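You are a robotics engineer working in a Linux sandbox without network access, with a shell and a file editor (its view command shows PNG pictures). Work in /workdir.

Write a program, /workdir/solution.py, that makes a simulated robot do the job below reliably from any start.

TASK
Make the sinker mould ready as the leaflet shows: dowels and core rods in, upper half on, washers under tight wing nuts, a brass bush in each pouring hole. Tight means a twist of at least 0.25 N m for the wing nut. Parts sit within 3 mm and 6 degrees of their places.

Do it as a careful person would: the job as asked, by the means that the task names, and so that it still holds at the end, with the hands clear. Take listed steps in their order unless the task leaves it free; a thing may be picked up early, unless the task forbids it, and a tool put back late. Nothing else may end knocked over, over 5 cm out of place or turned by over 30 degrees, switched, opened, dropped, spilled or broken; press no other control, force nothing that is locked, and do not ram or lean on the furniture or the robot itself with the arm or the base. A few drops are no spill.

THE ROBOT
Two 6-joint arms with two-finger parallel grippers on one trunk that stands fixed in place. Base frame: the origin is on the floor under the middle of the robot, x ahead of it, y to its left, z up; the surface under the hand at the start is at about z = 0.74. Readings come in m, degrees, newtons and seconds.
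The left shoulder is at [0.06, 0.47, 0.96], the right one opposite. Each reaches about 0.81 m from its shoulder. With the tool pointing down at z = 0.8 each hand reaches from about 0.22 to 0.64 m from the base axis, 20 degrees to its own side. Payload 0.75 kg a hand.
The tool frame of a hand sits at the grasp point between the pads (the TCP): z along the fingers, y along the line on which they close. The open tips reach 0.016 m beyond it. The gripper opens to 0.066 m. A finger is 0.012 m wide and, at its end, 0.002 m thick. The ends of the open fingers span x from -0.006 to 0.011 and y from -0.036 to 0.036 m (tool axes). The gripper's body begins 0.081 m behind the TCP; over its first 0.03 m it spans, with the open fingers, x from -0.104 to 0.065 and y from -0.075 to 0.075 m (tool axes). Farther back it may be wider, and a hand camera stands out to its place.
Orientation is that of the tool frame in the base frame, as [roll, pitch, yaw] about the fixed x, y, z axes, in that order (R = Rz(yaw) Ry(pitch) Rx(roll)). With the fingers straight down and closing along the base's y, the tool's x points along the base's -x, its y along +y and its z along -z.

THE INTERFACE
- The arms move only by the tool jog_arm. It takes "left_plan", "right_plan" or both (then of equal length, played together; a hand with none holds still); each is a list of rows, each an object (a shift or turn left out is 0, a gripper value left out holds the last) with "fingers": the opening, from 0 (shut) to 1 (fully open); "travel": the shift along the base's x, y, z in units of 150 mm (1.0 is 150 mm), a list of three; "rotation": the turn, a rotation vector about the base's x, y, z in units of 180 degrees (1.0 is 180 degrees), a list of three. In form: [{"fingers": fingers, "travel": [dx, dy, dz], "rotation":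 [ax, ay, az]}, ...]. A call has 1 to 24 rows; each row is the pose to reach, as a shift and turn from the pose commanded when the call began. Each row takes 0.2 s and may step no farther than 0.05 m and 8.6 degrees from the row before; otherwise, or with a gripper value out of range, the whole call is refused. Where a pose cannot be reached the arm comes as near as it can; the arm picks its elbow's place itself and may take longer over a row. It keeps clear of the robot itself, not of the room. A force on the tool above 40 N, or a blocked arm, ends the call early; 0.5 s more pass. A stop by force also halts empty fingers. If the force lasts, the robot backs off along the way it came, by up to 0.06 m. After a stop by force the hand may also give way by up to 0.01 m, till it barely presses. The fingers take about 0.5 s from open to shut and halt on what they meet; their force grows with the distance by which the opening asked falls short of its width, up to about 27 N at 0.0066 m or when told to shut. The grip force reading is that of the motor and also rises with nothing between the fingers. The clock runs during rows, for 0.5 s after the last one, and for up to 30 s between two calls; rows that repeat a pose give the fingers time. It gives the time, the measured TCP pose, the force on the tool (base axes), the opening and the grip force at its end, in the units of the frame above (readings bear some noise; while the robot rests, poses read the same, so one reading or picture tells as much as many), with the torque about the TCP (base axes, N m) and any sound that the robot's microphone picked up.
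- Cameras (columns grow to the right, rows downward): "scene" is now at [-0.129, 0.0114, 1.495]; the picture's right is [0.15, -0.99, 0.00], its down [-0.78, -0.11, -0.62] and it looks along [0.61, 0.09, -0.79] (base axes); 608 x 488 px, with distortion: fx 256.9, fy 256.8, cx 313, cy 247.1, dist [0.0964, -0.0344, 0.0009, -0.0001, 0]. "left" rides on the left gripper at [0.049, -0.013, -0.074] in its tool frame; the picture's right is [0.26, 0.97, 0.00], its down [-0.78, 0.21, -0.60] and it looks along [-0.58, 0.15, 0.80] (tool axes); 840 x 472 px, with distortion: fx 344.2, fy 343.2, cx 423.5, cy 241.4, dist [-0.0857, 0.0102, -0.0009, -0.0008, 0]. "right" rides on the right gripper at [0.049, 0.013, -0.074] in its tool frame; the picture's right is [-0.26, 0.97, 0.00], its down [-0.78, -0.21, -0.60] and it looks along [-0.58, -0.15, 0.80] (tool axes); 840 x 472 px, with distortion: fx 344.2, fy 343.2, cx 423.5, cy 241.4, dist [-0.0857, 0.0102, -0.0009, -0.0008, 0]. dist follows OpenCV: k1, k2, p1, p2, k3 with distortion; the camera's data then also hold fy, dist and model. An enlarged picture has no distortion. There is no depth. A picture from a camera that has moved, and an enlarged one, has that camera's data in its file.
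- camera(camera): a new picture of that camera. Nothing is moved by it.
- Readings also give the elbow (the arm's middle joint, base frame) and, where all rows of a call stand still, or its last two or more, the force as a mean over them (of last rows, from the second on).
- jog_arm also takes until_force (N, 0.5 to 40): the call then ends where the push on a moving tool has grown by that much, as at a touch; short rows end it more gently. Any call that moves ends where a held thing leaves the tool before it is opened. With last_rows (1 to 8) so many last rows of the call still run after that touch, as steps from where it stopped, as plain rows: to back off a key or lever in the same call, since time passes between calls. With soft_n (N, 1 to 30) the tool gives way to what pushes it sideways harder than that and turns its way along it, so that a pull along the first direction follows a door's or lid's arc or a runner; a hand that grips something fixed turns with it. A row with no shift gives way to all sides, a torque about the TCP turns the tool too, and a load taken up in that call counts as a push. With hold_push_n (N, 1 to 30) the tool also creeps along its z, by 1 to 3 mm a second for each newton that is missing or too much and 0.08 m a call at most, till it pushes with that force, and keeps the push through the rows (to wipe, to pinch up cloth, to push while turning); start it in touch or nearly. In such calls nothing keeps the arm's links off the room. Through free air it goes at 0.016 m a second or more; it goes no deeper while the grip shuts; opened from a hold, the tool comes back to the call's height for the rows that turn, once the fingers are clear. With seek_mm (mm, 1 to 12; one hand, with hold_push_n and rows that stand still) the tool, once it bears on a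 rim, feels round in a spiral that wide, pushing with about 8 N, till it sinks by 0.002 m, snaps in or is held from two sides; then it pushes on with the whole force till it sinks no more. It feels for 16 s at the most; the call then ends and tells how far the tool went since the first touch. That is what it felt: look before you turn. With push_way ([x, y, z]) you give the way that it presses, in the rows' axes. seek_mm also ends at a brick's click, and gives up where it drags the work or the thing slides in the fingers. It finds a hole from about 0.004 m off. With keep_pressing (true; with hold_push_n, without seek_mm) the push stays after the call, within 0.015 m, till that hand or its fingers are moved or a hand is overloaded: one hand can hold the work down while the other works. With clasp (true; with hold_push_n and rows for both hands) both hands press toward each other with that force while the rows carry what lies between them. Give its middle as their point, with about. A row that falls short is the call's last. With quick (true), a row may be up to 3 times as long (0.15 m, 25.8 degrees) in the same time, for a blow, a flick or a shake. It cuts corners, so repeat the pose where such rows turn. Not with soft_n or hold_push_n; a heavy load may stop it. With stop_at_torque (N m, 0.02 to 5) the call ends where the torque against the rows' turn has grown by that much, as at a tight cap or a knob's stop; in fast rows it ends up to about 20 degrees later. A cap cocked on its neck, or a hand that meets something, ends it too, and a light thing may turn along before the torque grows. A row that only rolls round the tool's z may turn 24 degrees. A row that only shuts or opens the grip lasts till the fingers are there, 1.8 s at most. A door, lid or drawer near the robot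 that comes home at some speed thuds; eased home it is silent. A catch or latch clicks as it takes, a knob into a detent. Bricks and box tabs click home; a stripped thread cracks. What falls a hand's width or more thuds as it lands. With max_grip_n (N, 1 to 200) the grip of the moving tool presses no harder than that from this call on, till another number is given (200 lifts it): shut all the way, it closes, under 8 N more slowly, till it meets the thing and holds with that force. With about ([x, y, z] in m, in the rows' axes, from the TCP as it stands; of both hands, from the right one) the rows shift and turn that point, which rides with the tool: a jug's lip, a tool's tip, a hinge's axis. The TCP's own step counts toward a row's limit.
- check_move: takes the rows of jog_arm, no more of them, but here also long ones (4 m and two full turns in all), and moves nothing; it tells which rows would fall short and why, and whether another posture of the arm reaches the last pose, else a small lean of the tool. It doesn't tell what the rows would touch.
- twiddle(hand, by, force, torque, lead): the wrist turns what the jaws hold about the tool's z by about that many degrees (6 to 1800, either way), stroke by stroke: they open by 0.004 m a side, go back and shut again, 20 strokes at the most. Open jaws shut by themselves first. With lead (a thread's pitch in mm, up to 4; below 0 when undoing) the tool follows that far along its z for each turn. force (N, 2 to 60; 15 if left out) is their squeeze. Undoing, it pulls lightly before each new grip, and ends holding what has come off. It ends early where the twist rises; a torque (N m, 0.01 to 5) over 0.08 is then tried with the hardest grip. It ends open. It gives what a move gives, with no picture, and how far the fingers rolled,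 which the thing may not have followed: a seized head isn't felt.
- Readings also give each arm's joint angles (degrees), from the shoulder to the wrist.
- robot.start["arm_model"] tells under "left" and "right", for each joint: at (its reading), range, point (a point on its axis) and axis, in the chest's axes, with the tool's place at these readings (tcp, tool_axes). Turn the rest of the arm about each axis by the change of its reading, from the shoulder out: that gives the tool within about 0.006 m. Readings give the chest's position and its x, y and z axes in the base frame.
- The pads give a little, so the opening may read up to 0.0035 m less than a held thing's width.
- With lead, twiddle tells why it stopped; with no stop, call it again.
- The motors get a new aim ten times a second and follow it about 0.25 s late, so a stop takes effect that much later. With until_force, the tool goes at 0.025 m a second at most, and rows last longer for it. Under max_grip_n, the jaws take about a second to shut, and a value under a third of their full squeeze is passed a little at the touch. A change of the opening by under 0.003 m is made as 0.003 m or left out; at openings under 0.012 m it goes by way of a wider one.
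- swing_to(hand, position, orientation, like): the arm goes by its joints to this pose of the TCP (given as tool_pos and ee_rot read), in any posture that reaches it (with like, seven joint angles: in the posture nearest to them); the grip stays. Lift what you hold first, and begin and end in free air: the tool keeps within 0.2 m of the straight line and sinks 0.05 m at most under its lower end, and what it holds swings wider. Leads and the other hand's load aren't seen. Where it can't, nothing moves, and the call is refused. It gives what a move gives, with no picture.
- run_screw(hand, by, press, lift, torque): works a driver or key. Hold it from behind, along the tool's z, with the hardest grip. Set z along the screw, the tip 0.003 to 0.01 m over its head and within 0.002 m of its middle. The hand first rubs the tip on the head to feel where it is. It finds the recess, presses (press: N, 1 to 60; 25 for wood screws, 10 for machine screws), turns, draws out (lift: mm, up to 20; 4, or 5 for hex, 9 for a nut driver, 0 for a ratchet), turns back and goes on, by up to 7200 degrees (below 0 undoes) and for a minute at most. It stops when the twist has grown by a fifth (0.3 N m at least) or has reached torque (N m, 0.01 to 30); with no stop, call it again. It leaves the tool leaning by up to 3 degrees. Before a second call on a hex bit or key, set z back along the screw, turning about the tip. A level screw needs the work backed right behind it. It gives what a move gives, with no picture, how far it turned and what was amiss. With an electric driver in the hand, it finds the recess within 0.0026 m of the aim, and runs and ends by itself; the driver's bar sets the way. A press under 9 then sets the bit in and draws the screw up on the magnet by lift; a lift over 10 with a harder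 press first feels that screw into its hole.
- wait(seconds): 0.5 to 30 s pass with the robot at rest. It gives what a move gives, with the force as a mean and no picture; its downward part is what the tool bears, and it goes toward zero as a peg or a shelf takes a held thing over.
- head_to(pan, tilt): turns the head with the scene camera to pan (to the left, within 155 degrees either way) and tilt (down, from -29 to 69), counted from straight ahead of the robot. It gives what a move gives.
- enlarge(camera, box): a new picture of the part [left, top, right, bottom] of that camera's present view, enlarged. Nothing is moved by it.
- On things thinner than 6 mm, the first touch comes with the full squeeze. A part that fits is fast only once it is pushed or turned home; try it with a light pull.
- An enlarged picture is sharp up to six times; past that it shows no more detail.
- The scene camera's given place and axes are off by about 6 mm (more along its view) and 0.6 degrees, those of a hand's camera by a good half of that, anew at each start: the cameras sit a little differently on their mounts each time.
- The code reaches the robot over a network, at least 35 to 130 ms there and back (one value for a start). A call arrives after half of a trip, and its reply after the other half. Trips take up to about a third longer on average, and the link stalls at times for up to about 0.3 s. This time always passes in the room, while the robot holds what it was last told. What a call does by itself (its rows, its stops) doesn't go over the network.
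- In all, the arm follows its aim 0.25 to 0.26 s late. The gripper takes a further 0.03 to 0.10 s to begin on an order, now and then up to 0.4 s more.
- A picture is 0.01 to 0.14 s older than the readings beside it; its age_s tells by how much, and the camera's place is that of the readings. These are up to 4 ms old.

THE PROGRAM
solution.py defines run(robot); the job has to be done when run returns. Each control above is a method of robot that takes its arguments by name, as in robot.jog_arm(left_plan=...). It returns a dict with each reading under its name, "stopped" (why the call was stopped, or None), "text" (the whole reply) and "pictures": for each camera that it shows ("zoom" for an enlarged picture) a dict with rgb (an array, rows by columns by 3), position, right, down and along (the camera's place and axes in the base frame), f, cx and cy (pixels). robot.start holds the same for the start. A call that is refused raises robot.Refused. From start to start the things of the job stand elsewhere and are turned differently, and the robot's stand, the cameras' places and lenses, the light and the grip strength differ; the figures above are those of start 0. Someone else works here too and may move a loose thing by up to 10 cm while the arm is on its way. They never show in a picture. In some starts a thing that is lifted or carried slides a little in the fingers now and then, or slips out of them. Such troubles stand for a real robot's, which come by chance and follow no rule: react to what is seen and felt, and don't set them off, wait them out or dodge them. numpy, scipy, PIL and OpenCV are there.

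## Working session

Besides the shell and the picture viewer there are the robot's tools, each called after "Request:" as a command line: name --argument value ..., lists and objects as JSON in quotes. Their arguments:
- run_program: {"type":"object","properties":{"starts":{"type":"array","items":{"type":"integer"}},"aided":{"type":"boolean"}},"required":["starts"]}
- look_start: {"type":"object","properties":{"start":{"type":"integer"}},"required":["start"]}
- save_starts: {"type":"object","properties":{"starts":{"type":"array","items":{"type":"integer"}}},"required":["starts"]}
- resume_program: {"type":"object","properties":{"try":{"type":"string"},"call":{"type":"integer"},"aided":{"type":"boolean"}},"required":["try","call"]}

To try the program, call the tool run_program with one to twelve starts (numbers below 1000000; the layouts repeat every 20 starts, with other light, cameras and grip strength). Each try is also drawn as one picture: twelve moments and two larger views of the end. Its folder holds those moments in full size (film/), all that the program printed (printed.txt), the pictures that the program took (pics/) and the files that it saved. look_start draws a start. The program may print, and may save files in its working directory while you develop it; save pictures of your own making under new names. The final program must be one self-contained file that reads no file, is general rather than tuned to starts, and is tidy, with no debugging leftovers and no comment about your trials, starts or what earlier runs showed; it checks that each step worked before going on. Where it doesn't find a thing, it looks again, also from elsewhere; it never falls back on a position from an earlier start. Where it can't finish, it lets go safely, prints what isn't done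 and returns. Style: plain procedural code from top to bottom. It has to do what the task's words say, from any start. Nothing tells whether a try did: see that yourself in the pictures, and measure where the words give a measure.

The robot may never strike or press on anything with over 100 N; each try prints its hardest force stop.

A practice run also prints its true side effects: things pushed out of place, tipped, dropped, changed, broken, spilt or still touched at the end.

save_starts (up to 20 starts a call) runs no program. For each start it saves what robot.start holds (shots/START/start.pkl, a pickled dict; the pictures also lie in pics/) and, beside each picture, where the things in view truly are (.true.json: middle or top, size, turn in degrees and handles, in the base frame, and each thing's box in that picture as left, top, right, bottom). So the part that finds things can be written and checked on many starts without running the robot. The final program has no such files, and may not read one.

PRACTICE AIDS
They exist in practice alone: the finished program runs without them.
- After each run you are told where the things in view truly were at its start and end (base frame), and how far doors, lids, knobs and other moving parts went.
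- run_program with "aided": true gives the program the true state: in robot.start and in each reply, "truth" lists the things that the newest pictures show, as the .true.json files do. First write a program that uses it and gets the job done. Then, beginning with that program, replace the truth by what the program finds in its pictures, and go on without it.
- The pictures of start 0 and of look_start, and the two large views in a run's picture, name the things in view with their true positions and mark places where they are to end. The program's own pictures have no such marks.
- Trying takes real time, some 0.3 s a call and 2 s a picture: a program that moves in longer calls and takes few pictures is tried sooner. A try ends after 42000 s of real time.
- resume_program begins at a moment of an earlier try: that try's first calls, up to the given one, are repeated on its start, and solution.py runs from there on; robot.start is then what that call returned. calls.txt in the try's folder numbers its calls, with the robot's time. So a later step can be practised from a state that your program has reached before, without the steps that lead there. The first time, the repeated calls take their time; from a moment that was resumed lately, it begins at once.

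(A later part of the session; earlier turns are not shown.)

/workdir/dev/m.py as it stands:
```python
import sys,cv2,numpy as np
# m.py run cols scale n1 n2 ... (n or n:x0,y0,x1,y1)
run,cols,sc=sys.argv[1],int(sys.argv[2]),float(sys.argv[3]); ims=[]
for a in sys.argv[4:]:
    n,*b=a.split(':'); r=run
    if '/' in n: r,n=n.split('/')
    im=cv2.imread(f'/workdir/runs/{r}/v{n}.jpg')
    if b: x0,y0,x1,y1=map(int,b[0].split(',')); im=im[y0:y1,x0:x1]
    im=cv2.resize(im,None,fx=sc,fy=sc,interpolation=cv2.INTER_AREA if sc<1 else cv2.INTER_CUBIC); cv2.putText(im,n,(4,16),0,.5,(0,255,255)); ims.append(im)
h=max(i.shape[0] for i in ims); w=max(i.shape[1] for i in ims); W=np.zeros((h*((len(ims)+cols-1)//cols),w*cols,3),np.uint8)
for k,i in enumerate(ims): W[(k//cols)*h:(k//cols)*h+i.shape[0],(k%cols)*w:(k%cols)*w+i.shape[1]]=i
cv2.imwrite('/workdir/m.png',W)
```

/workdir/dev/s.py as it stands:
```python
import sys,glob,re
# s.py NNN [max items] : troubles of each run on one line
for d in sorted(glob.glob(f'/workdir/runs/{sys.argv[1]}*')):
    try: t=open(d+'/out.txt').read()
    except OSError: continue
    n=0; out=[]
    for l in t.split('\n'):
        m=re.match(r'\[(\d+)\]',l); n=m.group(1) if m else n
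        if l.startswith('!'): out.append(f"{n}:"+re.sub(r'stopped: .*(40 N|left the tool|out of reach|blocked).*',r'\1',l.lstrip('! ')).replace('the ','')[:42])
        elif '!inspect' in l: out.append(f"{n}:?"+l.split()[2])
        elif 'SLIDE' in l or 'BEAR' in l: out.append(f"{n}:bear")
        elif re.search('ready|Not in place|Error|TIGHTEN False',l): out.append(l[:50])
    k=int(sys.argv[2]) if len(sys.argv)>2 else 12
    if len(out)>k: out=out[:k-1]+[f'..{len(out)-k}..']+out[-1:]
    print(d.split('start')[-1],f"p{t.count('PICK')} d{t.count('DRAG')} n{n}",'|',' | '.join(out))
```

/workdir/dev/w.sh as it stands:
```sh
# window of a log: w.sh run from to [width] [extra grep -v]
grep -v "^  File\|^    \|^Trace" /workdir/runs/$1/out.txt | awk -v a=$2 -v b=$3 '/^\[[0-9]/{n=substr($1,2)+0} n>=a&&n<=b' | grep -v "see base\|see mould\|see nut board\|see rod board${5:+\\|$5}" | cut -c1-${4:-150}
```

```bash
cd /workdir; bash dev/w.sh 044_start183 623 800 170 "see finger\|SEATED\|see rod\|see dowel" | head -120; cat dev/trace.py | head -120
```

```text
[623]   see upper held 0.63 w183 [-1.0, -0.0, 0.2, 0.5, -6.7, -0.1] err[-7.3, 34.6, 5.2] tilt 8/8
[623] INSERT [0.0, 18.0, 40.0]
!! the right arm stopped: stopped in row 5 (right hand): the force on the tool passed its limit at 40 N (the readings are from after the stop); the commanded pose is now 
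[624] CLEAR
[627]   see upper held 0.64 w181 [-0.0, 0.1, -0.2, -0.4, -0.3, -0.0] err[-7.1, 34.8, 5.2] tilt 9/9
[627] SET DOWN [480.0, -430.0, 748.0] [0. 0. 1.] q [   1.   42.   88.    9.   64. -154.]
[631]   see upper held 0.57 w181 [-0.0, -0.0, 0.0, 0.2, 0.0, 0.0] err[-37.2, 18.3, 0.4] tilt 0/0
[639]   jaws 62.0 -> 61.9 N 0.0
[641]   see upper  0.51 w190 [-0.0, -0.4, 0.7, 0.4, 0.2, -0.1] err[-37.9, 18.7, 0.7] tilt 0/0
[654]   see upper  0.56 w315 [-0.3, -0.3, -0.2, -2.9, 1.3, -0.0] err[-38.2, 18.4, 0.5] tilt 3/0
[654] SURVEY doubts [] rss 353
[660] PICK upper#10 [480.9, -430.5, 748.4] up [0.0, -0.03, 1.0] right grip 15 cost 2.0/0.7
[664]   see upper  0.50 w188 [0.2, 0.2, 0.2, 1.1, -0.2, -0.0] err[-37.9, 18.7, 0.6] tilt 0/0
[666]   see upper  0.54 w192 [0.1, 0.1, -0.1, 0.0, -0.1, 0.1] err[-37.8, 18.7, 0.6] tilt 0/0
[667]   jaws 62.0 -> 61.9 N 0.1
[673]   jaws 0.0 -> 51.9 N 33.2
[675]   see upper held 0.53 w193 [-0.2, -0.0, -0.0, 0.3, 0.5, 0.0] err[-37.8, 17.7, 1.6] tilt 0/0
[675] INSERT [0.0, 18.0, 40.0]
[680]   see upper held 0.56 w193 [-0.0, 0.0, -0.0, -0.3, -0.1, 0.1] err[-9.3, 35.2, 0.5] tilt 1/1
[686]   see upper held 0.55 w192 [-0.0, 0.0, -0.0, -0.1, -0.1, 0.0] err[-9.4, 35.4, 0.4] tilt 0/0
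[687]   misfit [[-0.5, -0.4, 29.4], [-0.8, -0.4, 29.2]] F [ 6.3  8.  -2.2]
[690]   misfit [[0.3, 0.9, 32.3], [0.5, 0.9, 31.6]] F [ 6.1  7.6 -3.4]
[693]   misfit [[-0.3, 0.1, 29.9], [-0.1, 0.1, 29.5]] F [ 6.5  7.7 -2.8]
[694]   misfit [[0.3, 0.4, 28.7], [-0.0, 0.4, 27.6]] F [ 6.9  7.2 -0.9]
[695]   misfit [[0.8, 0.4, 26.5], [-0.0, 0.4, 25.1]] F [ 6.5  8.1 -0.7]
[696]   misfit [[0.1, 0.5, 24.1], [0.3, 0.5, 22.6]] F [-11.6 -16.1  -0.4]
[697]   misfit [[2.3, 3.3, 23.5], [1.3, 3.3, 19.8]] F [ 8.1  9.2 11. ]
[697]   misfit [[2.3, 3.3, 23.5], [1.3, 3.3, 19.8]] F [ 8.1  9.2 11. ]
[697]   misfit [[2.3, 3.3, 23.5], [1.3, 3.3, 19.8]] F [ 8.1  9.2 11. ]
[700]   see upper held 0.62 w187 [0.6, -0.0, -0.3, 0.0, 10.2, 0.1] err[-9.0, 35.0, -4.9] tilt 8/9
[701]   misfit [[-0.8, -5.3, -1.5], [-1.5, -3.0, 29.6]] F [-2.7 -5.1 -4.2]
[701]   misfit [[-0.8, -5.3, -1.5], [-1.5, -3.0, 29.6]] F [-2.7 -5.1 -4.2]
[704]   see upper held 0.61 w188 [0.1, 0.1, -0.6, -0.2, 2.6, 0.1] err[-9.0, 35.5, -4.2] tilt 8/8
[705]   misfit [[1.9, -3.8, -1.8], [3.4, -1.5, 29.1]] F [-2.3 -2.5 -4.1]
[705]   misfit [[1.9, -3.8, -1.8], [3.4, -1.5, 29.1]] F [-2.3 -2.5 -4.1]
[708]   see upper held 0.62 w193 [-0.1, -0.1, -0.7, -0.1, 3.6, 0.3] err[-10.2, 35.4, -4.9] tilt 8/8
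[709]   misfit [[1.8, -4.0, -1.3], [7.4, -1.6, 29.6]] F [-1.3 -0.9 -4. ]
[709]   misfit [[1.8, -4.0, -1.3], [7.4, -1.6, 29.6]] F [-1.3 -0.9 -4. ]
[713]   see upper held 0.63 w207 [0.1, -0.0, -0.0, 0.1, 3.2, -0.2] err[-9.4, 35.5, -1.8] tilt 3/3
[714]   misfit [[-1.5, -2.9, 17.0], [-2.4, -2.5, 29.3]] F [10.9 14.  -8.1]
[717]   misfit [[-1.2, 0.6, 30.7], [-0.6, 0.6, 31.1]] F [-7.2 -7.8 -5.5]
[720]   misfit [[-0.2, 0.4, 32.1], [0.4, 0.4, 31.8]] F [-7.2 -7.1 -5.2]
[723]   misfit [[0.1, 0.2, 30.9], [-0.0, 0.2, 30.9]] F [-7.9 -7.6 -4.3]
[724]   misfit [[2.9, 1.0, 30.4], [0.6, 0.9, 28.1]] F [ 6.5  5.7 -0.7]
[725]   misfit [[2.3, 1.0, 28.4], [0.8, 0.9, 26.9]] F [ -9.5 -10.9   1.2]
[726]   misfit [[1.4, 0.7, 25.8], [0.5, 0.7, 24.5]] F [-8.5 -9.2  2.3]
[727]   misfit [[2.2, 1.5, 20.3], [0.8, 1.4, 18.6]] F [-7.9 -8.4  2. ]
[728]   misfit [[2.8, 1.8, 17.3], [0.9, 1.8, 14.4]] F [2.1 2.3 3.8]
[728]   misfit [[2.8, 1.8, 17.3], [0.9, 1.8, 14.4]] F [2.1 2.3 3.8]
[728]   misfit [[2.8, 1.8, 17.3], [0.9, 1.8, 14.4]] F [2.1 2.3 3.8]
[731]   see upper held 0.46 w179 [-6.8, 0.5, -3.4, -0.0, 2.6, -1.7] err[-9.1, 39.6, 1.7] tilt 2/8
[732]   misfit [[3.9, 4.6, 17.3], [3.4, 4.7, 22.1]] F [-0.4 -1.2 -3.4]
[732]   misfit [[3.9, 4.6, 17.3], [3.4, 4.7, 22.1]] F [-0.4 -1.2 -3.4]
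[735]   see upper held NOT SEEN [0.0, 0.0, 0.0, 0.0, 0.0, 0.0] err[-7.2, 40.3, 0.4] tilt 1/9
[736]   misfit [[7.8, 6.4, 18.6], [-2.5, 6.5, 18.2]] F [-3.4 -5.  -1.1]
[736]   misfit [[7.8, 6.4, 18.6], [-2.5, 6.5, 18.2]] F [-3.4 -5.  -1.1]
[739]   see upper held 0.44 w144 [-0.4, 0.6, -1.0, -1.5, 4.9, -3.1] err[-8.5, 40.1, -0.1] tilt 4/9
[740]   misfit [[-2.4, 3.6, 11.9], [-0.5, 4.0, 23.9]] F [-3.8 -5.2 -1. ]
[740]   misfit [[-2.4, 3.6, 11.9], [-0.5, 4.0, 23.9]] F [-3.8 -5.2 -1. ]
[744]   see upper held 0.54 w114 [1.1, -1.0, 1.0, 5.0, 6.6, -0.0] err[-6.7, 40.4, 1.2] tilt 7/6
[745]   misfit [[7.8, -2.0, 19.0], [-3.6, -0.5, 43.5]] F [-7.1 -7.1 -3.4]
[748]   misfit [[2.6, 1.2, 37.4], [0.2, 1.2, 35.8]] F [-12.  -12.1   7.7]
[751]   misfit [[4.9, 1.1, 38.6], [0.9, 1.1, 35.5]] F [-11.2 -15.2  11.5]
[754]   misfit [[3.5, 1.0, 40.7], [0.7, 1.0, 35.6]] F [-3.2 -5.9 13.3]
[757]   misfit [[6.2, 1.4, 40.9], [1.0, 1.4, 35.4]] F [ 1.  -2.7 16.4]
[760]   misfit [[6.7, 1.2, 43.2], [1.2, 1.3, 35.3]] F [ 1.7 -6.8 22.6]
[763]   misfit [[7.0, 1.1, 44.7], [1.1, 1.3, 35.1]] F [ 0.4 -8.8 25. ]
[766]   misfit [[9.0, 1.0, 47.2], [1.1, 1.3, 35.2]] F [ 1.5 -9.3 30.4]
!! the right arm stopped: stopped (right hand): the force on the tool passed its limit at 47 N (the readings are from after the stop); the commanded pose is now the measu
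[767] CLEAR
[770]   see upper held 0.51 w26 [0.8, 0.5, 0.4, -5.5, 2.9, -7.3] err[-7.0, 39.4, 8.3] tilt 4/8
[770] SET DOWN [600.0, -230.0, 760.0] [0. 0. 1.] q [   7.   61.   66.   65.   61. -107.]
[774]   see upper held 0.44 w78 [-2.5, -0.0, -1.7, 4.2, -1.9, -4.3] err[-1.3, 38.8, 9.5] tilt 6/10
!! the right arm stopped: stopped (right hand): the force on the tool passed its limit at 40 N (the readings are from after the stop); the commanded pose is now the measu
[783]   see upper held 0.43 w127 [-1.1, -1.4, 0.9, 2.3, -3.1, -0.5] err[3.6, 36.2, 21.9] tilt 7/27
!! no way to put the upper down
[786]   see upper held 0.47 w113 [-0.4, -0.1, -0.2, 0.2, 0.8, -0.8] err[4.9, 35.3, 23.7] tilt 9/28
!! no way to put the upper down
[789]   see upper held NOT SEEN [0.0, 0.0, 0.0, 0.0, 0.0, 0.0] err[5.3, 34.1, 25.3] tilt 11/30
!! no way to put the upper down
!! the right arm stopped: stopped in row 6 (right hand): the force on the tool passed its limit at 40 N (the readings are from after the stop); the commanded pose is now 
[790] CLEAR
[793]   see upper held 0.52 w112 [0.4, -0.3, 0.3, -1.9, 1.9, 1.8] err[6.0, 32.9, 26.0] tilt 11/34
!! no way to put the upper down
[796]   see upper held NOT SEEN [0.0, 0.0, 0.0, 0.0, 0.0, 0.0] err[6.6, 31.3, 26.6] tilt 13/36
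!! no way to put the upper down
[799]   see upper held 0.63 w33 [4.8, 2.4, 2.0, 0.4, 6.5, -5.6] err[3.0, 31.5, 24.0] tilt 10/38
!! no way to put the upper down

# ---- tracing
PEND=[]; TRUTH=[]
def flush(job):
    while PEND: v,n=PEND.pop(); overlay(job,v,f'v{n}')
def wrap(name):
    def deco(f):
        old=globals()[name]; globals()[name]=lambda *a,**k: f(old,*a,**k)
    return deco
def P(job,*a): print(f'[{_n(job)}]',*a)
def mm(v): return np.round(np.asarray(v)*1e3,1).tolist()
def ck(job): flush(job); save(job,f'c{_n(job)}')
def terr(job,th):
    if th.T is None: return ''
    L=job.robot._log; T=place_of(job,th); tr=next((e[2]['truth'] for e in L[::-1] if 'truth' in e[2]),[])
    c=[(np.array(t['centre'])-(th.kind in('base','mould'))*.03*EZ,t['tilt']) for t in tr if NAMES.get(t['name'])==th.kind.replace('mould','base')]
    if not c: return f'tilt {angle_between(T[:3,2],EZ)/DEG:.0f}'
    p,tilt=min(c,key=lambda x:np.linalg.norm(x[0]-T[:3,3]))
    return f'err{mm(T[:3,3]-p)} tilt {angle_between(T[:3,2],EZ)/DEG:.0f}/{tilt:.0f}'
def nm(job,th): return f'{th.kind}#{job.things.index(th)}'
@wrap('look')
def _(old,job,hand,*a):
    flush(job); v=old(job,hand,*a); PEND.append((v,_n(job))); return v
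@wrap('calibrate')
def _(old,job): old(job); P(job,'CALIBRATED',[(t.kind,terr(job,t)) for t in known(job,'base','upper')],(job.error[ZEROS['left']]/DEG).round(1),(job.error[ZEROS['right']]/DEG).round(1))
@wrap('glance')
def _(old,job,p):
    flush(job); v=old(job,p); PEND.append((v,_n(job))); return v
@wrap('send')
def _(old,job,*a,**k): flush(job); return old(job,*a,**k)
@wrap('swing')
def _(old,job,*a,**k): flush(job); return old(job,*a,**k)
@wrap('follow_up')
def _(old,job,view,th,*a):
    T0=th.T; f=old(job,view,th,*a)
    P(job,'  see',th.kind,'held' if th.hand else '',f'{f.support:.2f} w{f.weight:.0f}' if f else 'NOT SEEN',np.round(gap(th.T,T0)*U6,1).tolist(),terr(job,th)); return f
@wrap('inspect')
def _(old,job,th):
    T0=th.T; old(job,th); P(job,'inspect' if th.sure else '!inspect',nm(job,th),th.sure,mm(T0[:3,3]),mm((th.T-T0)[:3,3]) if th.T is not None else None,terr(job,th))
@wrap('discover')
def _(old,job,view):
    m=missing(job); old(job,view)
    if m and len(m)<20: P(job,'discover',view.camera,[(nm(job,t),mm(t.T[:3,3])) if t.T is not None else nm(job,t) for t in m])
    elif m: P(job,'discover first, missing',[nm(job,t) for t in missing(job)])
@wrap('survey')
def _(old,job):
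    ck(job); s=[t for t in loose(job) if t.sure]; old(job); import resource as R_; P(job,'SURVEY doubts',[nm(job,t) for t in s if not t.sure],'rss',R_.getrusage(R_.RUSAGE_SELF).ru_maxrss>>10); overlay(job,job.scene,f'v{_n(job)}')
@wrap('pick_up')
def _(old,job,m,route):
    P(job,'PICK',nm(job,m.thing),mm(m.thing.T[:3,3]),'up',m.thing.T[2,:3].round(2).tolist(),m.hand,'grip',[g is m.grip for g in GRIPS[m.thing.kind]].index(True),f'cost {m.cost:.1f}/{m.effort:.1f}')
    return old(job,m,route)
@wrap('set_jaws')
def _(old,job,hand,o): old(job,hand,o); P(job,'  jaws',round(o*1e3,1),'->',round(job.arms[hand].opening*1e3,1),'N',job.robot._log[-1][2][hand+'_finger_force'])
@wrap('misfit')
def _(old,job,th,goal):
    r=old(job,th,goal); P(job,'  misfit',mm(r),'F',job.arms[th.hand].force if th.hand else ''); return r
@wrap('set_down')
def _(old,job,hand,route,i,turned):
    goal=route.places[i]@turned
    P(job,'SET DOWN',mm(goal[:3,3]),goal[2,:3].round(1),'q',(readings_for(job,hand,goal@inverse(job.arms[hand].held.T))[0]/DEG).round()); return old(job,hand,route,i,turned)
@wrap('insert')
def _(old,job,hand,seat): P(job,'INSERT',mm(seat[:3,3])); return old(job,hand,seat)
@wrap('note_seat')
def _(old,job,th,seats):
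    L=inverse(job.base.T)@th.T; seat=min(seats,key=lambda s:np.linalg.norm((s-L)[:3,3]))
    r=old(job,th,seats)
    if np.linalg.norm((L-seat)[:3,3])<.015 and th.sure: P(job,'SEATED' if r else '!UNSEATED',nm(job,th),np.round(gap(L,seat)*U6,1)[:3].tolist(),round(angle_between(L[:3,2],seat[:3,2])/DEG,1)); return r
@wrap('move_part')
def _(old,job,*a): ck(job); return old(job,*a)
@wrap('run_down')
def _(old,job,*a): ck(job); return old(job,*a)
@wrap('clear_hands')
def _(old,job): ck(job); P(job,'CLEAR'); return old(job)
@wrap('forget')
def _(old,job): print('!FORGET') if hasattr(job,'P') else 0; return old(job)
@wrap('on_stud')
def _(old,job,hand,nut,**k):
    y=yaw_of(nut.T); r=old(job,hand,nut,**k); P(job,'  on stud %.1f yaw %.0f (%.0f)'%(r/MM,yaw_of(nut.T)/DEG,y/DEG),terr(job,nut)); return r
@wrap('tighten')
def _(old,job,hand):
    n=len(job.robot._log); r=old(job,hand); P(job,'TIGHTEN',r,[e[2][hand+'_moment'][2] for e in job.robot._log[n:]]); return r
@wrap('drag')
def _(old,job,s):
    ck(job); P(job,'DRAG',s.hand,s.end,len(s.states),'tool z',s.grip[:3,2].round(2),'to',s.states[-1]*[1e3,1e3,1/DEG]); old(job,s)
    P(job,'  base at',mm(job.base.T[:2,3]),round(yaw_of(job.base.T)/DEG,1))
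class Trouble(Exception):
    def __str__(s): return '!! '+s.args[0]
@wrap('has_caught')
def _(old,job,hand):
    T=tool_of(job,hand); F=job.arms[hand].force; r=old(job,hand); P(job,'CAUGHT' if r else '!NOT CAUGHT',mm((tool_of(job,hand)-T)[:3,3]),F,job.arms[hand].force); return r
```

```bash
cd /workdir; ls runs | tr '\n' ' '; cat > dev/su.py <<'E'
import re,glob,sys,collections,numpy as np
rows=collections.defaultdict(list)
for f in sorted(glob.glob('runs/04[0-9]_start*/out.txt')):
    if '044_start183' in f: continue
    for l in open(f):
        m=re.match(r'\[(\d+)\]\s+see (upper|base|mould|nut board|rod board) (held)? ?([\d.]+) w(\d+)',l)
        if m: rows[(m[2],m[3],'scene' if 0 else '')].append((float(m[4]),int(m[5]),f.split('/')[1],m[1]))
for k,v in rows.items():
    s=np.array([x[0] for x in v]); print(k,len(s),np.percentile(s,[0,1,5,10,25,50,90]).round(2))
    print('   ',sorted(v)[:10])
E
python3 dev/su.py; cat dev/at.py
```

```text
002_start0 003_start1 003_start11 003_start16 003_start18 003_start2 003_start3 003_start4 003_start5 003_start6 003_start8 005_start23 005_start3 005_start43 005_start63 006_start2 006_start22 007_start2 008_start0 008_start1 008_start10 008_start11 008_start15 008_start18 008_start3 008_start9 009_start2 010_start2 011_start0 012_start0 013_start0 014_start22 014_start24 014_start25 014_start26 014_start27 014_start28 014_start32 014_start33 014_start34 014_start36 014_start37 014_start39 015_start0 016_start0 017_start41 017_start51 017_start56 017_start58 018_start40 018_start41 018_start48 018_start55 019_start55 020_start55 021_start55 022_start55 023_start0 024_start55 025_start55 026_start55 027_start55 028_start0 029_start55 030_start55 031_start55 032_start55 033_start100 033_start107 033_start109 033_start112 034_start101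 034_start102 034_start103 034_start104 034_start105 034_start106 034_start108 034_start110 034_start111 034_start113 034_start114 034_start115 035_start115 036_start111 037_start116 037_start117 037_start118 037_start119 037_start122 037_start123 037_start124 037_start125 038_start123 039_start118 040_start122 041_start120 041_start121 041_start126 041_start127 041_start128 041_start129 041_start130 041_start131 041_start132 041_start133 041_start134 041_start135 042_start141 042_start142 042_start144 042_start145 042_start146 042_start148 042_start149 042_start150 042_start152 042_start153 042_start156 042_start157 043_start160 043_start162 043_start163 043_start167 043_start169 043_start170 043_start171 043_start174 043_start175 043_start177 043_start178 043_start179 044_start181 044_start182 044_start183 044_start184 044_start185 044_start186 044_start188 044_start191 044_start192 044_start193 044_start196 044_start211 ('mould', None, '') 1871 [0.62 0.67 0.71 0.73 0.76 0.78 0.82]
    [(0.62, 124, '042_start144', '1081'), (0.62, 152, '044_start185', '841'), (0.62, 166, '044_start182', '906'), (0.63, 106, '044_start185', '965'), (0.63, 139, '042_start150', '848'), (0.64, 100, '043_start175', '935'), (0.64, 129, '044_start185', '846'), (0.65, 99, '044_start196', '1111'), (0.65, 138, '044_start182', '911'), (0.65, 171, '042_start156', '536')]
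('upper', None, '') 279 [0.79 0.8  0.81 0.82 0.82 0.83 0.84]
    [(0.79, 104, '043_start178', '472'), (0.8, 103, '044_start196', '486'), (0.8, 175, '042_start157', '430'), (0.8, 191, '044_start211', '53'), (0.8, 193, '041_start132', '767'), (0.8, 196, '042_start150', '53'), (0.8, 200, '042_start157', '51'), (0.81, 98, '042_start142', '452'), (0.81, 100, '044_start182', '484'), (0.81, 101, '043_start163', '469')]
('base', None, '') 1238 [0.49 0.58 0.64 0.68 0.74 0.77 0.81]
    [(0.49, 228, '041_start126', '100'), (0.49, 350, '041_start133', '90'), (0.5, 235, '041_start126', '115'), (0.5, 263, '042_start146', '109'), (0.52, 398, '041_start127', '90'), (0.53, 115, '044_start193', '341'), (0.54, 80, '042_start153', '283'), (0.55, 103, '044_start193', '292'), (0.56, 108, '041_start135', '312'), (0.57, 86, '044_start193', '263')]
('nut board', None, '') 129 [0.52 0.52 0.64 0.83 0.84 0.84 0.84]
    [(0.52, 236, '041_start130', '1013'), (0.52, 236, '041_start130', '962'), (0.52, 236, '041_start130', '989'), (0.53, 231, '041_start130', '696'), (0.53, 236, '041_start130', '825'), (0.64, 184, '041_start130', '322'), (0.64, 236, '041_start130', '1029'), (0.65, 184, '041_start130', '236'), (0.82, 228, '041_start126', '522'), (0.83, 195, '043_start179', '164')]
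('rod board', None, '') 129 [0.73 0.73 0.77 0.79 0.79 0.8  0.82]
    [(0.73, 349, '041_start130', '1029'), (0.73, 349, '042_start150', '1010'), (0.74, 349, '042_start150', '752'), (0.75, 349, '041_start134', '687'), (0.76, 349, '041_start132', '736'), (0.77, 349, '041_start121', '1119'), (0.77, 349, '041_start126', '522'), (0.78, 287, '041_start130', '696'), (0.78, 307, '044_start192', '172'), (0.78, 315, '041_start131', '153')]
('upper', 'held', '') 174 [0.72 0.75 0.78 0.79 0.8  0.82 0.84]
    [(0.72, 90, '042_start156', '479'), (0.74, 90, '042_start156', '485'), (0.75, 88, '044_start196', '533'), (0.75, 89, '044_start196', '527'), (0.76, 93, '043_start178', '480'), (0.77, 89, '044_start182', '497'), (0.77, 91, '044_start181', '559'), (0.77, 92, '042_start145', '405'), (0.77, 109, '044_start184', '456'), (0.78, 89, '043_start163', '483')]
import sys,glob,json,re,os,pickle,time; sys.path.insert(0,'/workdir')
import solution as S
from solution import *
def pic(f):
    p=json.load(open(f)); p['rgb']=cv2.imread(f[:-4]+'png')[...,::-1].copy(); return p
LOGS={}
def log(run):
    if run not in LOGS: LOGS[run]=pickle.load(open(f'/workdir/runs/{run}/log.pkl','rb'))
    return LOGS[run]
def picfile(run,n):
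    L=log(run); want=L[n][2]['pictures']['zoom']['position']; k=sum(1 for e in L[:n+1] if 'zoom' in e[2].get('pictures',{}))
    return sorted(glob.glob(f'/workdir/runs/{run}/pics/*_zoom.json'),key=lambda f:int(f.split('/')[-1].split('_')[0]))[k-1]
def view_at(job,run,n,besides=None):
    L=log(run); h=L[n][1]['camera']; note_readings(job,next(e[2] for e in L[n::-1] if 'left_tool_pos' in e[2]))
    v=make_view(pic(picfile(run,n)),h)
    if h!='scene': study(job,v,besides)
    return v
def state(run,ck): return load(None,f'/workdir/runs/{run}/c{ck}.pkl')
```

```bash
cd /workdir; python3 dev/s.py 044 12 | cut -c1-700; bash dev/w.sh 044_start196 215 245 170 "see finger"; grep -n "see base\|see mould" runs/044_start196/out.txt | awk -F'[][]' '$2>215 && $2<250'
```

```text
181 p26 d9 n1252 | 685:washer does not sit right | 1176:a bush has left its seat | The mould is ready.
182 p23 d4 n1091 | The mould is ready.
183 p13 d3 n827 | 194:no finger gets at dowel | 208:no finger gets at dowel | 219:no finger gets at dowel | 230:no finger gets at dowel | 230:FORGET | 541:no way to put upper down | 623:right arm 40 N | 766:right arm stopped: stopped (right hand): f | 774:right arm 40 N | 783:no way to put upper down | 786:no way to put upper down | ..15.. | Not in place: 1 upper, 2 washer, 2 nut, 5 bush
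184 p21 d4 n991 | The mould is ready.
185 p19 d3 n989 | 79:left arm left tool | The mould is ready.
186 p20 d4 n1050 | [832] TIGHTEN False [0.44, 0.6, 0.22, 0.28, 0.24,  | The mould is ready.
188 p19 d1 n881 | The mould is ready.
191 p24 d3 n1051 | 675:no grip for nut | The mould is ready.
192 p20 d5 n984 | The mould is ready.
193 p21 d6 n1071 | The mould is ready.
196 p22 d5 n1135 | 230:mould is not where it was | The mould is ready.
211 p23 d3 n1077 | 661:no grip for nut | 676:no finger gets at nut | The mould is ready.
[217]   see dowel  0.71 w68 [0.2, -0.5, 1.2, 0.2, 2.3, 0.5] err[-3.2, 1.4, -0.1] tilt 90/90
[219]   see dowel  0.75 w62 [-0.4, -0.0, 0.6, -0.3, 0.4, -0.3] err[-3.6, 1.3, 0.6] tilt 90/90
[220]   jaws 19.7 -> 19.8 N 0.0
[225]   jaws 0.0 -> 8.6 N 32.6
[227]   see dowel held 0.78 w32 [-0.1, 0.3, -0.2, -0.6, 0.0, -0.8] err[-3.8, 1.2, 1.2] tilt 90/90
[227] INSERT [-89.0, 33.0, 32.0]
[230]   see dowel held 0.80 w33 [0.0, 0.1, -0.1, -0.1, 0.2, -0.1] err[-3.4, 0.4, 0.2] tilt 0/0
!! the mould is not where it was
[230] CLEAR
[233]   see dowel held 0.77 w33 [0.1, -0.1, -0.1, 0.3, 0.1, 0.4] err[-3.5, 0.2, 0.6] tilt 0/1
[233] SET DOWN [490.0, -60.0, 744.9] [1. 0. 0.] q [ 34.  52.  74.  43.  42. -87.]
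[237]   see dowel held 0.77 w32 [0.0, 0.1, -0.1, -0.2, -0.3, -0.3] err[-3.7, 0.2, 1.1] tilt 91/91
[244]   jaws 19.7 -> 19.5 N 0.1
94:[230]   see base  NOT SEEN [0.0, 0.0, 0.0, 0.0, 0.0, 0.0] err[-3.1, 1.2, 0.0] tilt 0/0
```

```bash
cd /workdir; bash dev/w.sh 044_start183 20 260 170 "see finger\|misfit" | grep -v "^\[[0-9]*\] inspect" | head -70
```

```text
[39] CALIBRATED [('base', 'err[-4.9, 2.9, 0.0] tilt 0/0'), ('upper', 'err[-4.8, 2.6, 0.2] tilt 0/0')] [-0.4  0.  -0.1  1.8  0.9 -1.2] [-0.1 -0.1  0.2  1.1  2.2 -0.6]
[47]   see upper  0.84 w204 [0.0, 0.0, 0.1, 0.0, -0.0, 0.0] err[-5.3, 1.9, 0.4] tilt 0/0
[74] DRAG left -1 11 tool z [ 0.17  0.   -0.98] to [455.58  60.93 -67.18]
[79]   jaws 0.0 -> 51.9 N 32.9
[90]   jaws 66.0 -> 65.5 N 0.0
[92]   base at [457.7, 55.8] -67.3
[92] DRAG left 1 10 tool z [ 0.5   0.   -0.87] to [396.62  44.29 -88.39]
[98]   jaws 0.0 -> 51.9 N 32.6
[108]   jaws 66.0 -> 65.9 N 0.1
[110]   base at [388.3, 45.6] -85.4
[110] DRAG right 1 2 tool z [-0.  0. -1.] to [375.89  47.29 -89.66]
[116]   jaws 0.0 -> 51.9 N 33.1
[120]   jaws 66.0 -> 65.9 N 0.0
[122]   base at [378.8, 45.7] -88.9
[134]   see upper  0.83 w315 [-0.0, -0.0, -0.1, -0.1, 0.2, -0.1] err[-9.4, 1.3, 0.3] tilt 0/0
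[134] SURVEY doubts [] rss 313
[134] PICK dowel#4 [683.2, -268.1, 754.5] up [-0.01, 0.0, 1.0] right grip 30 cost 3.8/1.3
[136]   see dowel  0.74 w62 [0.2, 0.2, -0.2, 0.2, -0.5, -0.0] err[-8.6, 1.1, -0.7] tilt 0/0
[138]   see dowel  0.73 w67 [-0.7, -0.1, 0.1, 0.1, 2.5, 0.2] err[-9.3, 1.0, -0.6] tilt 3/0
[139]   jaws 19.7 -> 19.3 N 0.1
[144]   jaws 0.0 -> 8.6 N 32.5
[146]   see dowel held 0.79 w47 [-1.0, -0.0, -0.4, 0.1, -2.3, -0.0] err[-9.2, 1.3, 0.2] tilt 1/1
[146] INSERT [89.0, 33.0, 32.0]
[149]   see dowel held 0.75 w45 [-0.6, 0.0, -0.2, 0.7, -4.1, -0.3] err[-9.3, 1.2, 1.0] tilt 4/5
[154]   see dowel held 0.76 w45 [-0.1, -0.1, 0.1, 0.0, -0.7, -0.0] err[-9.6, 1.1, 0.5] tilt 1/1
[164]   jaws 16.7 -> 16.8 N 0.0
[166]   see dowel  0.76 w42 [0.2, 0.1, 0.2, -0.3, 0.4, 0.0] err[-10.1, 1.5, 0.2] tilt 1/0
[166] SEATED dowel#4 [-0.1, 0.2, 0.2] 0.5
[166] PICK upper#10 [595.6, -223.7, 760.2] up [0.0, 0.0, 1.0] right grip 10 cost 1.9/1.5
[169]   see upper  0.84 w171 [-14.6, 4.2, 0.3, 0.2, 0.4, 6.1] err[-9.0, 1.6, 0.6] tilt 0/0
[171]   see upper  0.81 w102 [0.1, 0.0, -0.1, 0.0, -0.2, 0.0] err[-8.8, 1.6, 0.6] tilt 0/0
[172]   jaws 62.0 -> 61.9 N 0.2
[177]   jaws 0.0 -> 52.1 N 33.3
[179]   see upper held 0.81 w90 [0.8, -0.1, -0.2, 2.0, -0.1, -0.1] err[-9.9, 1.5, 1.1] tilt 1/1
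[179] SET DOWN [460.0, -460.0, 748.0] [0. 0. 1.] q [ 1. 43. 87.  1. 68.  0.]
[184]   see upper held 0.80 w90 [0.0, 0.0, -0.1, -0.0, -0.0, -0.0] err[-8.7, 1.0, 0.8] tilt 0/0
[192]   jaws 62.0 -> 62.2 N 0.0
[194]   see upper  0.81 w132 [0.5, -0.3, 0.5, -0.1, 0.1, -0.1] err[-9.1, 0.7, 0.5] tilt 0/0
!! no finger gets at the dowel
[194] CLEAR
[208]   see upper  0.83 w315 [-0.5, -0.3, -0.3, 0.0, -0.2, 0.1] err[-9.5, 0.3, 0.3] tilt 0/0
[208] SURVEY doubts [] rss 313
!! no finger gets at the dowel
[208] CLEAR
[219]   see upper  0.83 w315 [0.1, -0.1, -0.1, -0.0, -0.0, 0.0] err[-9.5, 0.0, 0.1] tilt 0/0
[219] SURVEY doubts [] rss 313
!! no finger gets at the dowel
[219] CLEAR
[230]   see upper  0.83 w315 [0.1, -0.1, -0.1, -0.0, -0.0, 0.0] err[-9.4, -0.2, -0.1] tilt 0/0
[230] SURVEY doubts [] rss 313
!! no finger gets at the dowel
[230] CLEAR
!FORGET
[241]   see upper  0.83 w315 [1.3, -0.8, 0.1, -0.0, -0.0, 0.1] err[-8.1, -1.1, 0.0] tilt 0/0
[241] discover scene [('dowel#3', [659.7, -290.6, 743.4]), ('rod#5', [491.8, 407.9, 755.9]), ('rod#6', [490.3, 361.5, 756.2]), ('rod#7', [499.7, 480.8, 758.0]), ('rod#8',
[241] SURVEY doubts [] rss 353
```

```bash
cd /workdir; grep -n "dowel#3\|dowel#4" runs/044_start183/out.txt | cut -c1-200 | head -20;  bash dev/w.sh 044_start183 241 330 170 "see finger\|misfit\|inspect" | head -50; python3 dev/m.py 044_start183 1 1.0 194 >/dev/null; ls runs/044_start183/v2[0-3]*
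```

```text
9:[49] inspect dowel#3 True [660.8, -289.0, 744.5] [9.1, -2.9, -8.5] err[3.9, -2.0, -9.0] tilt 87/90
10:[51] inspect dowel#4 True [686.8, -266.8, 755.0] [1.0, -0.5, -0.6] err[-4.2, 1.7, -0.6] tilt 1/0
45:[134] PICK dowel#4 [683.2, -268.1, 754.5] up [-0.01, 0.0, 1.0] right grip 30 cost 3.8/1.3
70:[166] SEATED dowel#4 [-0.1, 0.2, 0.2] 0.5
109:[241] discover scene [('dowel#3', [659.7, -290.6, 743.4]), ('rod#5', [491.8, 407.9, 755.9]), ('rod#6', [490.3, 361.5, 756.2]), ('rod#7', [499.7, 480.8, 758.0]), ('rod#8', [488.6, 315.1, 756.7]), (
115:[269] inspect dowel#3 True [659.9, -289.6, 743.0] [2.7, -1.1, -3.0] err[-3.4, -0.7, -5.0] tilt 90/90
129:[296] PICK dowel#3 [662.5, -290.9, 740.2] up [-0.0, 1.0, -0.0] right grip 79 cost 16.0/5.0
139:[319] PICK dowel#3 [470.0, -42.3, 743.9] up [-1.0, 0.0, 0.01] left grip 25 cost 6.4/2.8
164:[355] SEATED dowel#3 [0.0, 0.1, -0.0] 0.3
274:[522] SEATED dowel#3 [-0.1, 0.1, 0.6] 0.4
277:[525] SEATED dowel#4 [0.0, 0.1, 0.7] 0.2
307:[574] SEATED dowel#3 [-0.0, 0.0, 1.4] 0.3
310:[576] SEATED dowel#4 [-0.1, 0.1, -0.0] 0.2
351:[656] SEATED dowel#3 [0.0, -0.0, 1.5] 0.4
354:[658] SEATED dowel#4 [-0.1, 0.1, -0.0] 0.4
[241]   see upper  0.83 w315 [1.3, -0.8, 0.1, -0.0, -0.0, 0.1] err[-8.1, -1.1, 0.0] tilt 0/0
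[241] discover scene [('dowel#3', [659.7, -290.6, 743.4]), ('rod#5', [491.8, 407.9, 755.9]), ('rod#6', [490.3, 361.5, 756.2]), ('rod#7', [499.7, 480.8, 758.0]), ('rod#8',
[241] SURVEY doubts [] rss 353
[262] CALIBRATED [('base', 'err[-8.8, 1.8, 0.0] tilt 0/0'), ('upper', 'err[-8.2, 0.4, -0.0] tilt 0/0')] [-0.6  0.1  0.   1.7  0.8 -1.3] [-0.2 -0.1  0.2  1.1  2.2 -0.6]
[264]   see upper  0.84 w211 [0.0, -0.0, -0.1, -0.1, 0.0, -0.0] err[-8.2, 0.3, -0.2] tilt 0/0
[296] PICK dowel#3 [662.5, -290.9, 740.2] up [-0.0, 1.0, -0.0] right grip 79 cost 16.0/5.0
[299]   see dowel  0.71 w62 [-1.4, 1.2, 0.9, -0.1, 1.9, -0.2] err[-4.9, 0.3, -3.9] tilt 88/90
[301]   see dowel  0.78 w54 [0.1, -0.1, 0.3, 0.3, -0.6, 0.4] err[-4.8, 0.2, -3.6] tilt 89/90
[302]   jaws 19.7 -> 19.3 N 0.0
[307]   jaws 0.0 -> 8.6 N 33.0
[309]   see dowel held 0.79 w44 [0.0, -0.3, -1.1, -0.2, -1.6, -0.6] err[-4.6, 0.6, -1.9] tilt 90/90
[309] SET DOWN [470.0, -40.0, 744.9] [-1. -0.  0.] q [ 43.  57.  57.  11.  54. -52.]
[312]   see dowel held 0.77 w44 [0.3, -0.0, -0.7, 0.0, -0.2, 0.2] err[-8.1, 3.3, -2.3] tilt 90/91
[317]   jaws 19.7 -> 19.7 N 0.1
[319]   see dowel  0.77 w68 [0.2, -1.9, -1.0, 0.8, 0.0, -0.7] err[-8.0, 1.7, -1.1] tilt 89/90
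[319] PICK dowel#3 [470.0, -42.3, 743.9] up [-1.0, 0.0, 0.01] left grip 25 cost 6.4/2.8
[322]   see dowel  0.79 w69 [-0.1, -1.0, 0.6, -0.9, 0.0, -0.3] err[-8.1, 0.7, -0.5] tilt 90/90
[324]   see dowel  0.78 w69 [-0.2, -0.1, -0.1, -1.3, 0.0, 0.1] err[-8.3, 0.5, -0.6] tilt 91/90
[325]   jaws 19.7 -> 19.3 N 0.0
runs/044_start183/v208.jpg
runs/044_start183/v219.jpg
runs/044_start183/v230.jpg
```

```bash
cd /workdir; cat > dev/sz.py <<'E'
import re,glob,sys,collections,numpy as np
rows=collections.defaultdict(list)
for f in sorted(glob.glob('runs/04[2-9]_start*/out.txt')):
    for l in open(f):
        m=re.match(r'\[(\d+)\] inspect (\w+)#\d+ True .* err\[(.*), (.*), (.*)\] tilt (\d+)/(\d+)',l)
        if m and abs(float(m[3]))<25 and abs(float(m[4]))<15: rows[m[2]].append((float(m[5]),f.split('/')[1],m[1],m[6],m[7]))
for k,v in rows.items():
    s=np.array([x[0] for x in v]); print(k,len(s),np.percentile(s,[0,1,5,25,50,75,95,99,100]).round(1))
    print('   ',sorted(v)[:5],'\n   ',sorted(v)[-5:])
E
python3 dev/sz.py; python3 dev/m.py 044_start183 2 1.0 49 208; ls runs/044_start183/v4[789]*
```

```text
washer 76 [-3.  -2.8 -1.8 -0.1  0.3  0.5  0.8  0.9  0.9]
    [(-3.0, '043_start175', '47', '8', '0'), (-2.8, '044_start182', '47', '7', '0'), (-1.9, '044_start211', '47', '6', '0'), (-1.8, '043_start170', '47', '6', '0'), (-1.8, '043_start179', '539', '7', '0')] 
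    [(0.8, '042_start144', '47', '1', '0'), (0.8, '043_start160', '47', '4', '0'), (0.8, '044_start211', '49', '2', '0'), (0.9, '043_start171', '51', '3', '0'), (0.9, '044_start181', '43', '1', '0')]
dowel 74 [-9.  -6.1 -1.3 -0.4 -0.1  0.1  0.7  1.3  1.7]
    [(-9.0, '044_start183', '49', '87', '90'), (-5.0, '044_start183', '269', '90', '90'), (-4.7, '043_start163', '49', '90', '90'), (-1.4, '043_start162', '51', '2', '0'), (-1.2, '042_start142', '51', '1', '0')] 
    [(0.7, '044_start184', '53', '4', '0'), (0.7, '044_start186', '53', '5', '0'), (0.9, '042_start144', '53', '3', '0'), (1.2, '042_start156', '43', '90', '90'), (1.7, '043_start160', '43', '2', '0')]
upper 37 [-0.2 -0.1  0.3  0.4  0.5  0.5  0.6  0.7  0.7]
    [(-0.2, '044_start183', '264', '0', '0'), (0.2, '043_start170', '53', '1', '0'), (0.3, '043_start178', '41', '16', '16'), (0.3, '044_start191', '53', '0', '0'), (0.4, '042_start142', '53', '0', '0')] 
    [(0.6, '043_start169', '51', '0', '0'), (0.6, '043_start177', '53', '0', '0'), (0.6, '044_start188', '49', '0', '0'), (0.7, '042_start141', '49', '0', '0'), (0.7, '043_start174', '51', '0', '0')]
bush 213 [-1.9 -1.3 -0.4  0.3  0.9  1.3  1.6  1.9  2.1]
    [(-1.9, '043_start170', '72', '88', '90'), (-1.4, '042_start150', '72', '87', '90'), (-1.3, '042_start150', '74', '88', '90'), (-1.3, '043_start170', '74', '90', '90'), (-0.7, '042_start141', '74', '89', '90')] 
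    [(1.8, '042_start150', '1038', '1', '0'), (1.8, '043_start178', '60', '1', '0'), (1.9, '044_start192', '56', '5', '0'), (2.0, '044_start196', '74', '1', '0'), (2.1, '044_start188', '56', '0', '0')]
rod 187 [-5.5 -4.4 -1.2  0.2  0.5  0.6  0.9  1.1  1.3]
    [(-5.5, '044_start186', '56', '83', '30'), (-4.5, '043_start169', '68', '98', '90'), (-4.4, '042_start149', '68', '98', '90'), (-4.2, '042_start146', '56', '80', '30'), (-3.0, '042_start153', '56', '90', '0')] 
    [(1.0, '044_start188', '66', '90', '0'), (1.0, '044_start188', '68', '90', '0'), (1.1, '043_start169', '56', '89', '0'), (1.1, '043_start178', '62', '90', '0'), (1.3, '042_start149', '56', '90', '0')]
nut 2 [-0.3 -0.3 -0.3 -0.2 -0.2 -0.1 -0.  -0.   0. ]
    [(-0.3, '043_start160', '694', '120', '121'), (0.0, '043_start174', '41', '89', '90')] 
    [(-0.3, '043_start160', '694', '120', '121'), (0.0, '043_start174', '41', '89', '90')]
runs/044_start183/v47.jpg
runs/044_start183/v49.jpg
runs/044_start183/v490.jpg
runs/044_start183/v492.jpg
runs/044_start183/v494.jpg
```

View /workdir/m.png

```text
read_image /workdir/m.png failed: ret.returncode=1, ret.stderr=b'convert: the picture is 5728x825 pixels; each side may be at most 4096\n'
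```

```bash
cd /workdir; python3 dev/m.py 044_start183 1 1.0 49 269; python3 -c "
import cv2; print(cv2.imread('m.png').shape)"
```

```text
(950, 840, 3)
```

View /workdir/m.png

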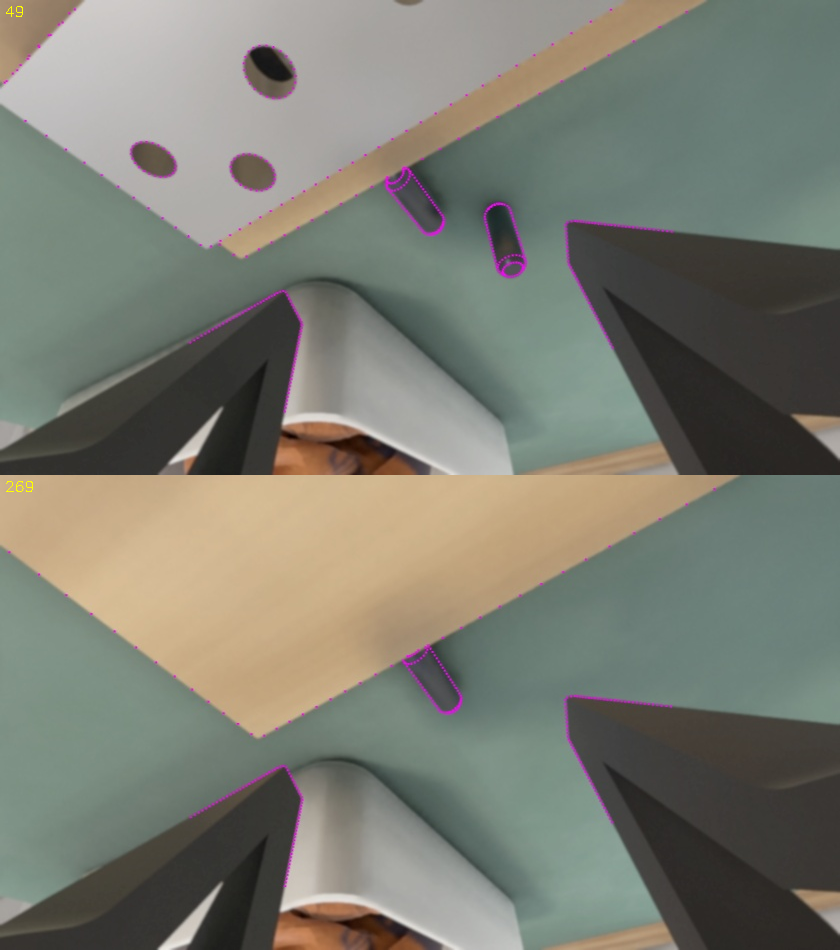

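```bash
cd /workdir; python3 dev/m.py 044_start196 1 1.0 227 230; bash dev/w.sh 044_start181 660 720 170 "see finger" | head -50; bash dev/w.sh 044_start181 1150 1215 170 "see finger\|misfit" | head -40
```

```text
[660]   jaws 31.8 -> 31.5 N 0.1
[666]   jaws 0.0 -> 20.7 N 30.1
[668]   see washer held 0.78 w64 [-0.4, 0.1, -0.2, -0.1, 0.3, 0.0] err[-2.1, 3.3, -0.7] tilt 1/0
[668] INSERT [106.0, 18.0, 50.0]
[670]   see washer held 0.82 w63 [0.1, -0.1, 0.1, -0.2, 0.3, 0.0] err[-3.0, 4.1, 0.2] tilt 1/1
[675]   see washer held 0.78 w63 [0.0, -0.0, -0.0, 0.5, 0.1, -0.1] err[-2.9, 3.8, -0.3] tilt 1/1
[675]   misfit [[0.4, 0.4, 15.8]] F [ 5.5 -5.3  0.6]
[678]   misfit [[0.2, -0.2, 15.0]] F [ 6.6 -4.   1.5]
[679]   misfit [[0.8, -0.3, 12.9]] F [ 6.6 -4.4  5.5]
[680]   misfit [[2.3, -1.3, 12.4]] F [ 8.  -4.6  6.5]
[681]   misfit [[0.8, -2.4, 8.8]] F [ 6.7 -4.3  6.8]
[682]   misfit [[0.8, -2.1, 8.8]] F [-13.4   9.    9.7]
[682]   misfit [[0.8, -2.1, 8.8]] F [-13.4   9.    9.7]
[682]   misfit [[0.8, -2.1, 8.8]] F [-13.4   9.    9.7]
[683]   jaws 31.8 -> 31.5 N 0.1
[685]   see washer  NOT SEEN [0.0, 0.0, 0.0, 0.0, 0.0, 0.0] err[-3.3, 5.4, -9.0] tilt 0/37
!! the washer does not sit right
[685] CLEAR
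[699] SURVEY doubts [] rss 299
[701] inspect washer#11 True [465.5, 145.6, 793.5] [-1.8, -1.4, 5.7] err[-2.3, 4.2, 0.2] tilt 36/37
[701] !UNSEATED washer#11 [-1.0, -1.0, 9.2] 35.5
[701] PICK washer#11 [463.7, 144.2, 799.2] up [0.06, 0.58, 0.81] left grip 2 cost 3.7/0.9
[703]   see washer  0.83 w85 [-0.1, -0.0, -0.1, 0.2, 0.1, -0.1] err[-2.5, 4.2, 0.2] tilt 36/37
[705]   see washer  0.82 w85 [-0.0, 0.0, -0.1, 0.1, -0.1, -0.2] err[-2.5, 4.2, 0.2] tilt 35/37
[706]   jaws 31.8 -> 31.5 N 0.1
[713]   jaws 0.0 -> 19.6 N 29.8
[715]   see washer held 0.80 w59 [-0.1, 0.1, -0.1, -0.5, -0.6, 0.2] err[-3.1, 3.7, -0.2] tilt 35/36
[715] INSERT [106.0, 18.0, 50.0]
[717]   see washer held 0.79 w58 [0.0, -0.0, 0.0, 0.2, 0.1, -0.1] err[-3.2, 4.5, 0.7] tilt 1/1
[1151]   see bush held 0.65 w71 [0.9, 0.1, 0.1, 0.0, 0.4, -0.0] err[-1.7, 4.0, -8.6] tilt 1/178
[1156]   see bush held 0.74 w77 [0.3, -0.3, -0.3, 0.1, 0.2, -0.2] err[-3.2, 3.5, -8.4] tilt 2/178
[1163]   jaws 31.6 -> 31.9 N 0.0
[1165]   see bush  0.65 w88 [-0.6, 1.6, 0.0, -0.5, -1.9, -0.0] err[-2.1, 3.6, -7.5] tilt 2/180
[1165] SEATED bush#17 [1.2, 1.2, 0.0] 2.0
[1169]   see bush  0.75 w97 [0.4, -0.5, 0.1, 0.2, -0.6, 0.0] err[-1.9, 3.7, 0.5] tilt 1/0
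[1169] SEATED bush#16 [-0.2, -0.6, 0.1] 0.6
[1169]   see bush  0.77 w97 [0.3, -0.2, 0.4, 0.6, -0.6, 0.0] err[-2.1, 3.4, 0.8] tilt 1/0
[1169] SEATED bush#18 [-0.1, -0.4, 0.4] 0.9
[1169]   see bush  NOT SEEN [0.0, 0.0, 0.0, 0.0, 0.0, 0.0] err[-1.4, 2.0, -7.6] tilt 0/180
[1171]   see bush  NOT SEEN [0.0, 0.0, 0.0, 0.0, 0.0, 0.0] err[-1.6, 2.0, -7.6] tilt 0/180
[1176]   see bush  NOT SEEN [0.0, 0.0, 0.0, 0.0, 0.0, 0.0] err[-1.6, 1.9, -7.6] tilt 0/180
!! a bush has left its seat
[1176] CLEAR
[1191] SURVEY doubts [] rss 301
[1193] inspect bush#17 True [422.3, 49.3, 791.1] [-1.0, 0.2, 8.8] err[-2.7, 3.5, 0.9] tilt 179/180
[1193] !UNSEATED bush#17 [1.3, 1.8, 8.5] 178.6
[1193] PICK bush#17 [421.3, 49.5, 799.9] up [-0.02, -0.02, -1.0] left grip 62 cost 14.2/3.0
[1195]   see bush  0.77 w110 [-0.1, 0.0, -0.3, -0.8, 0.4, 0.4] err[-2.8, 3.6, 0.6] tilt 178/180
[1197]   see bush  0.78 w110 [-0.1, 0.1, 0.2, 0.1, -0.3, 0.0] err[-2.8, 3.7, 0.7] tilt 179/180
[1198]   jaws 31.6 -> 31.9 N 0.0
[1203]   jaws 0.0 -> 20.9 N 29.9
[1205]   see bush held 0.80 w81 [-0.4, -0.3, -0.1, -0.6, -0.8, 0.7] err[-3.6, 3.8, -0.1] tilt 180/179
[1205] SET DOWN [450.0, 240.0, 762.8] [1. 0. 0.] q [-16.  56.  66. -32.  90. -38.]
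[1209]   see bush held 0.77 w81 [-0.0, -0.1, 0.0, -0.0, 0.1, 0.0] err[-2.5, 4.4, 1.8] tilt 90/91
```

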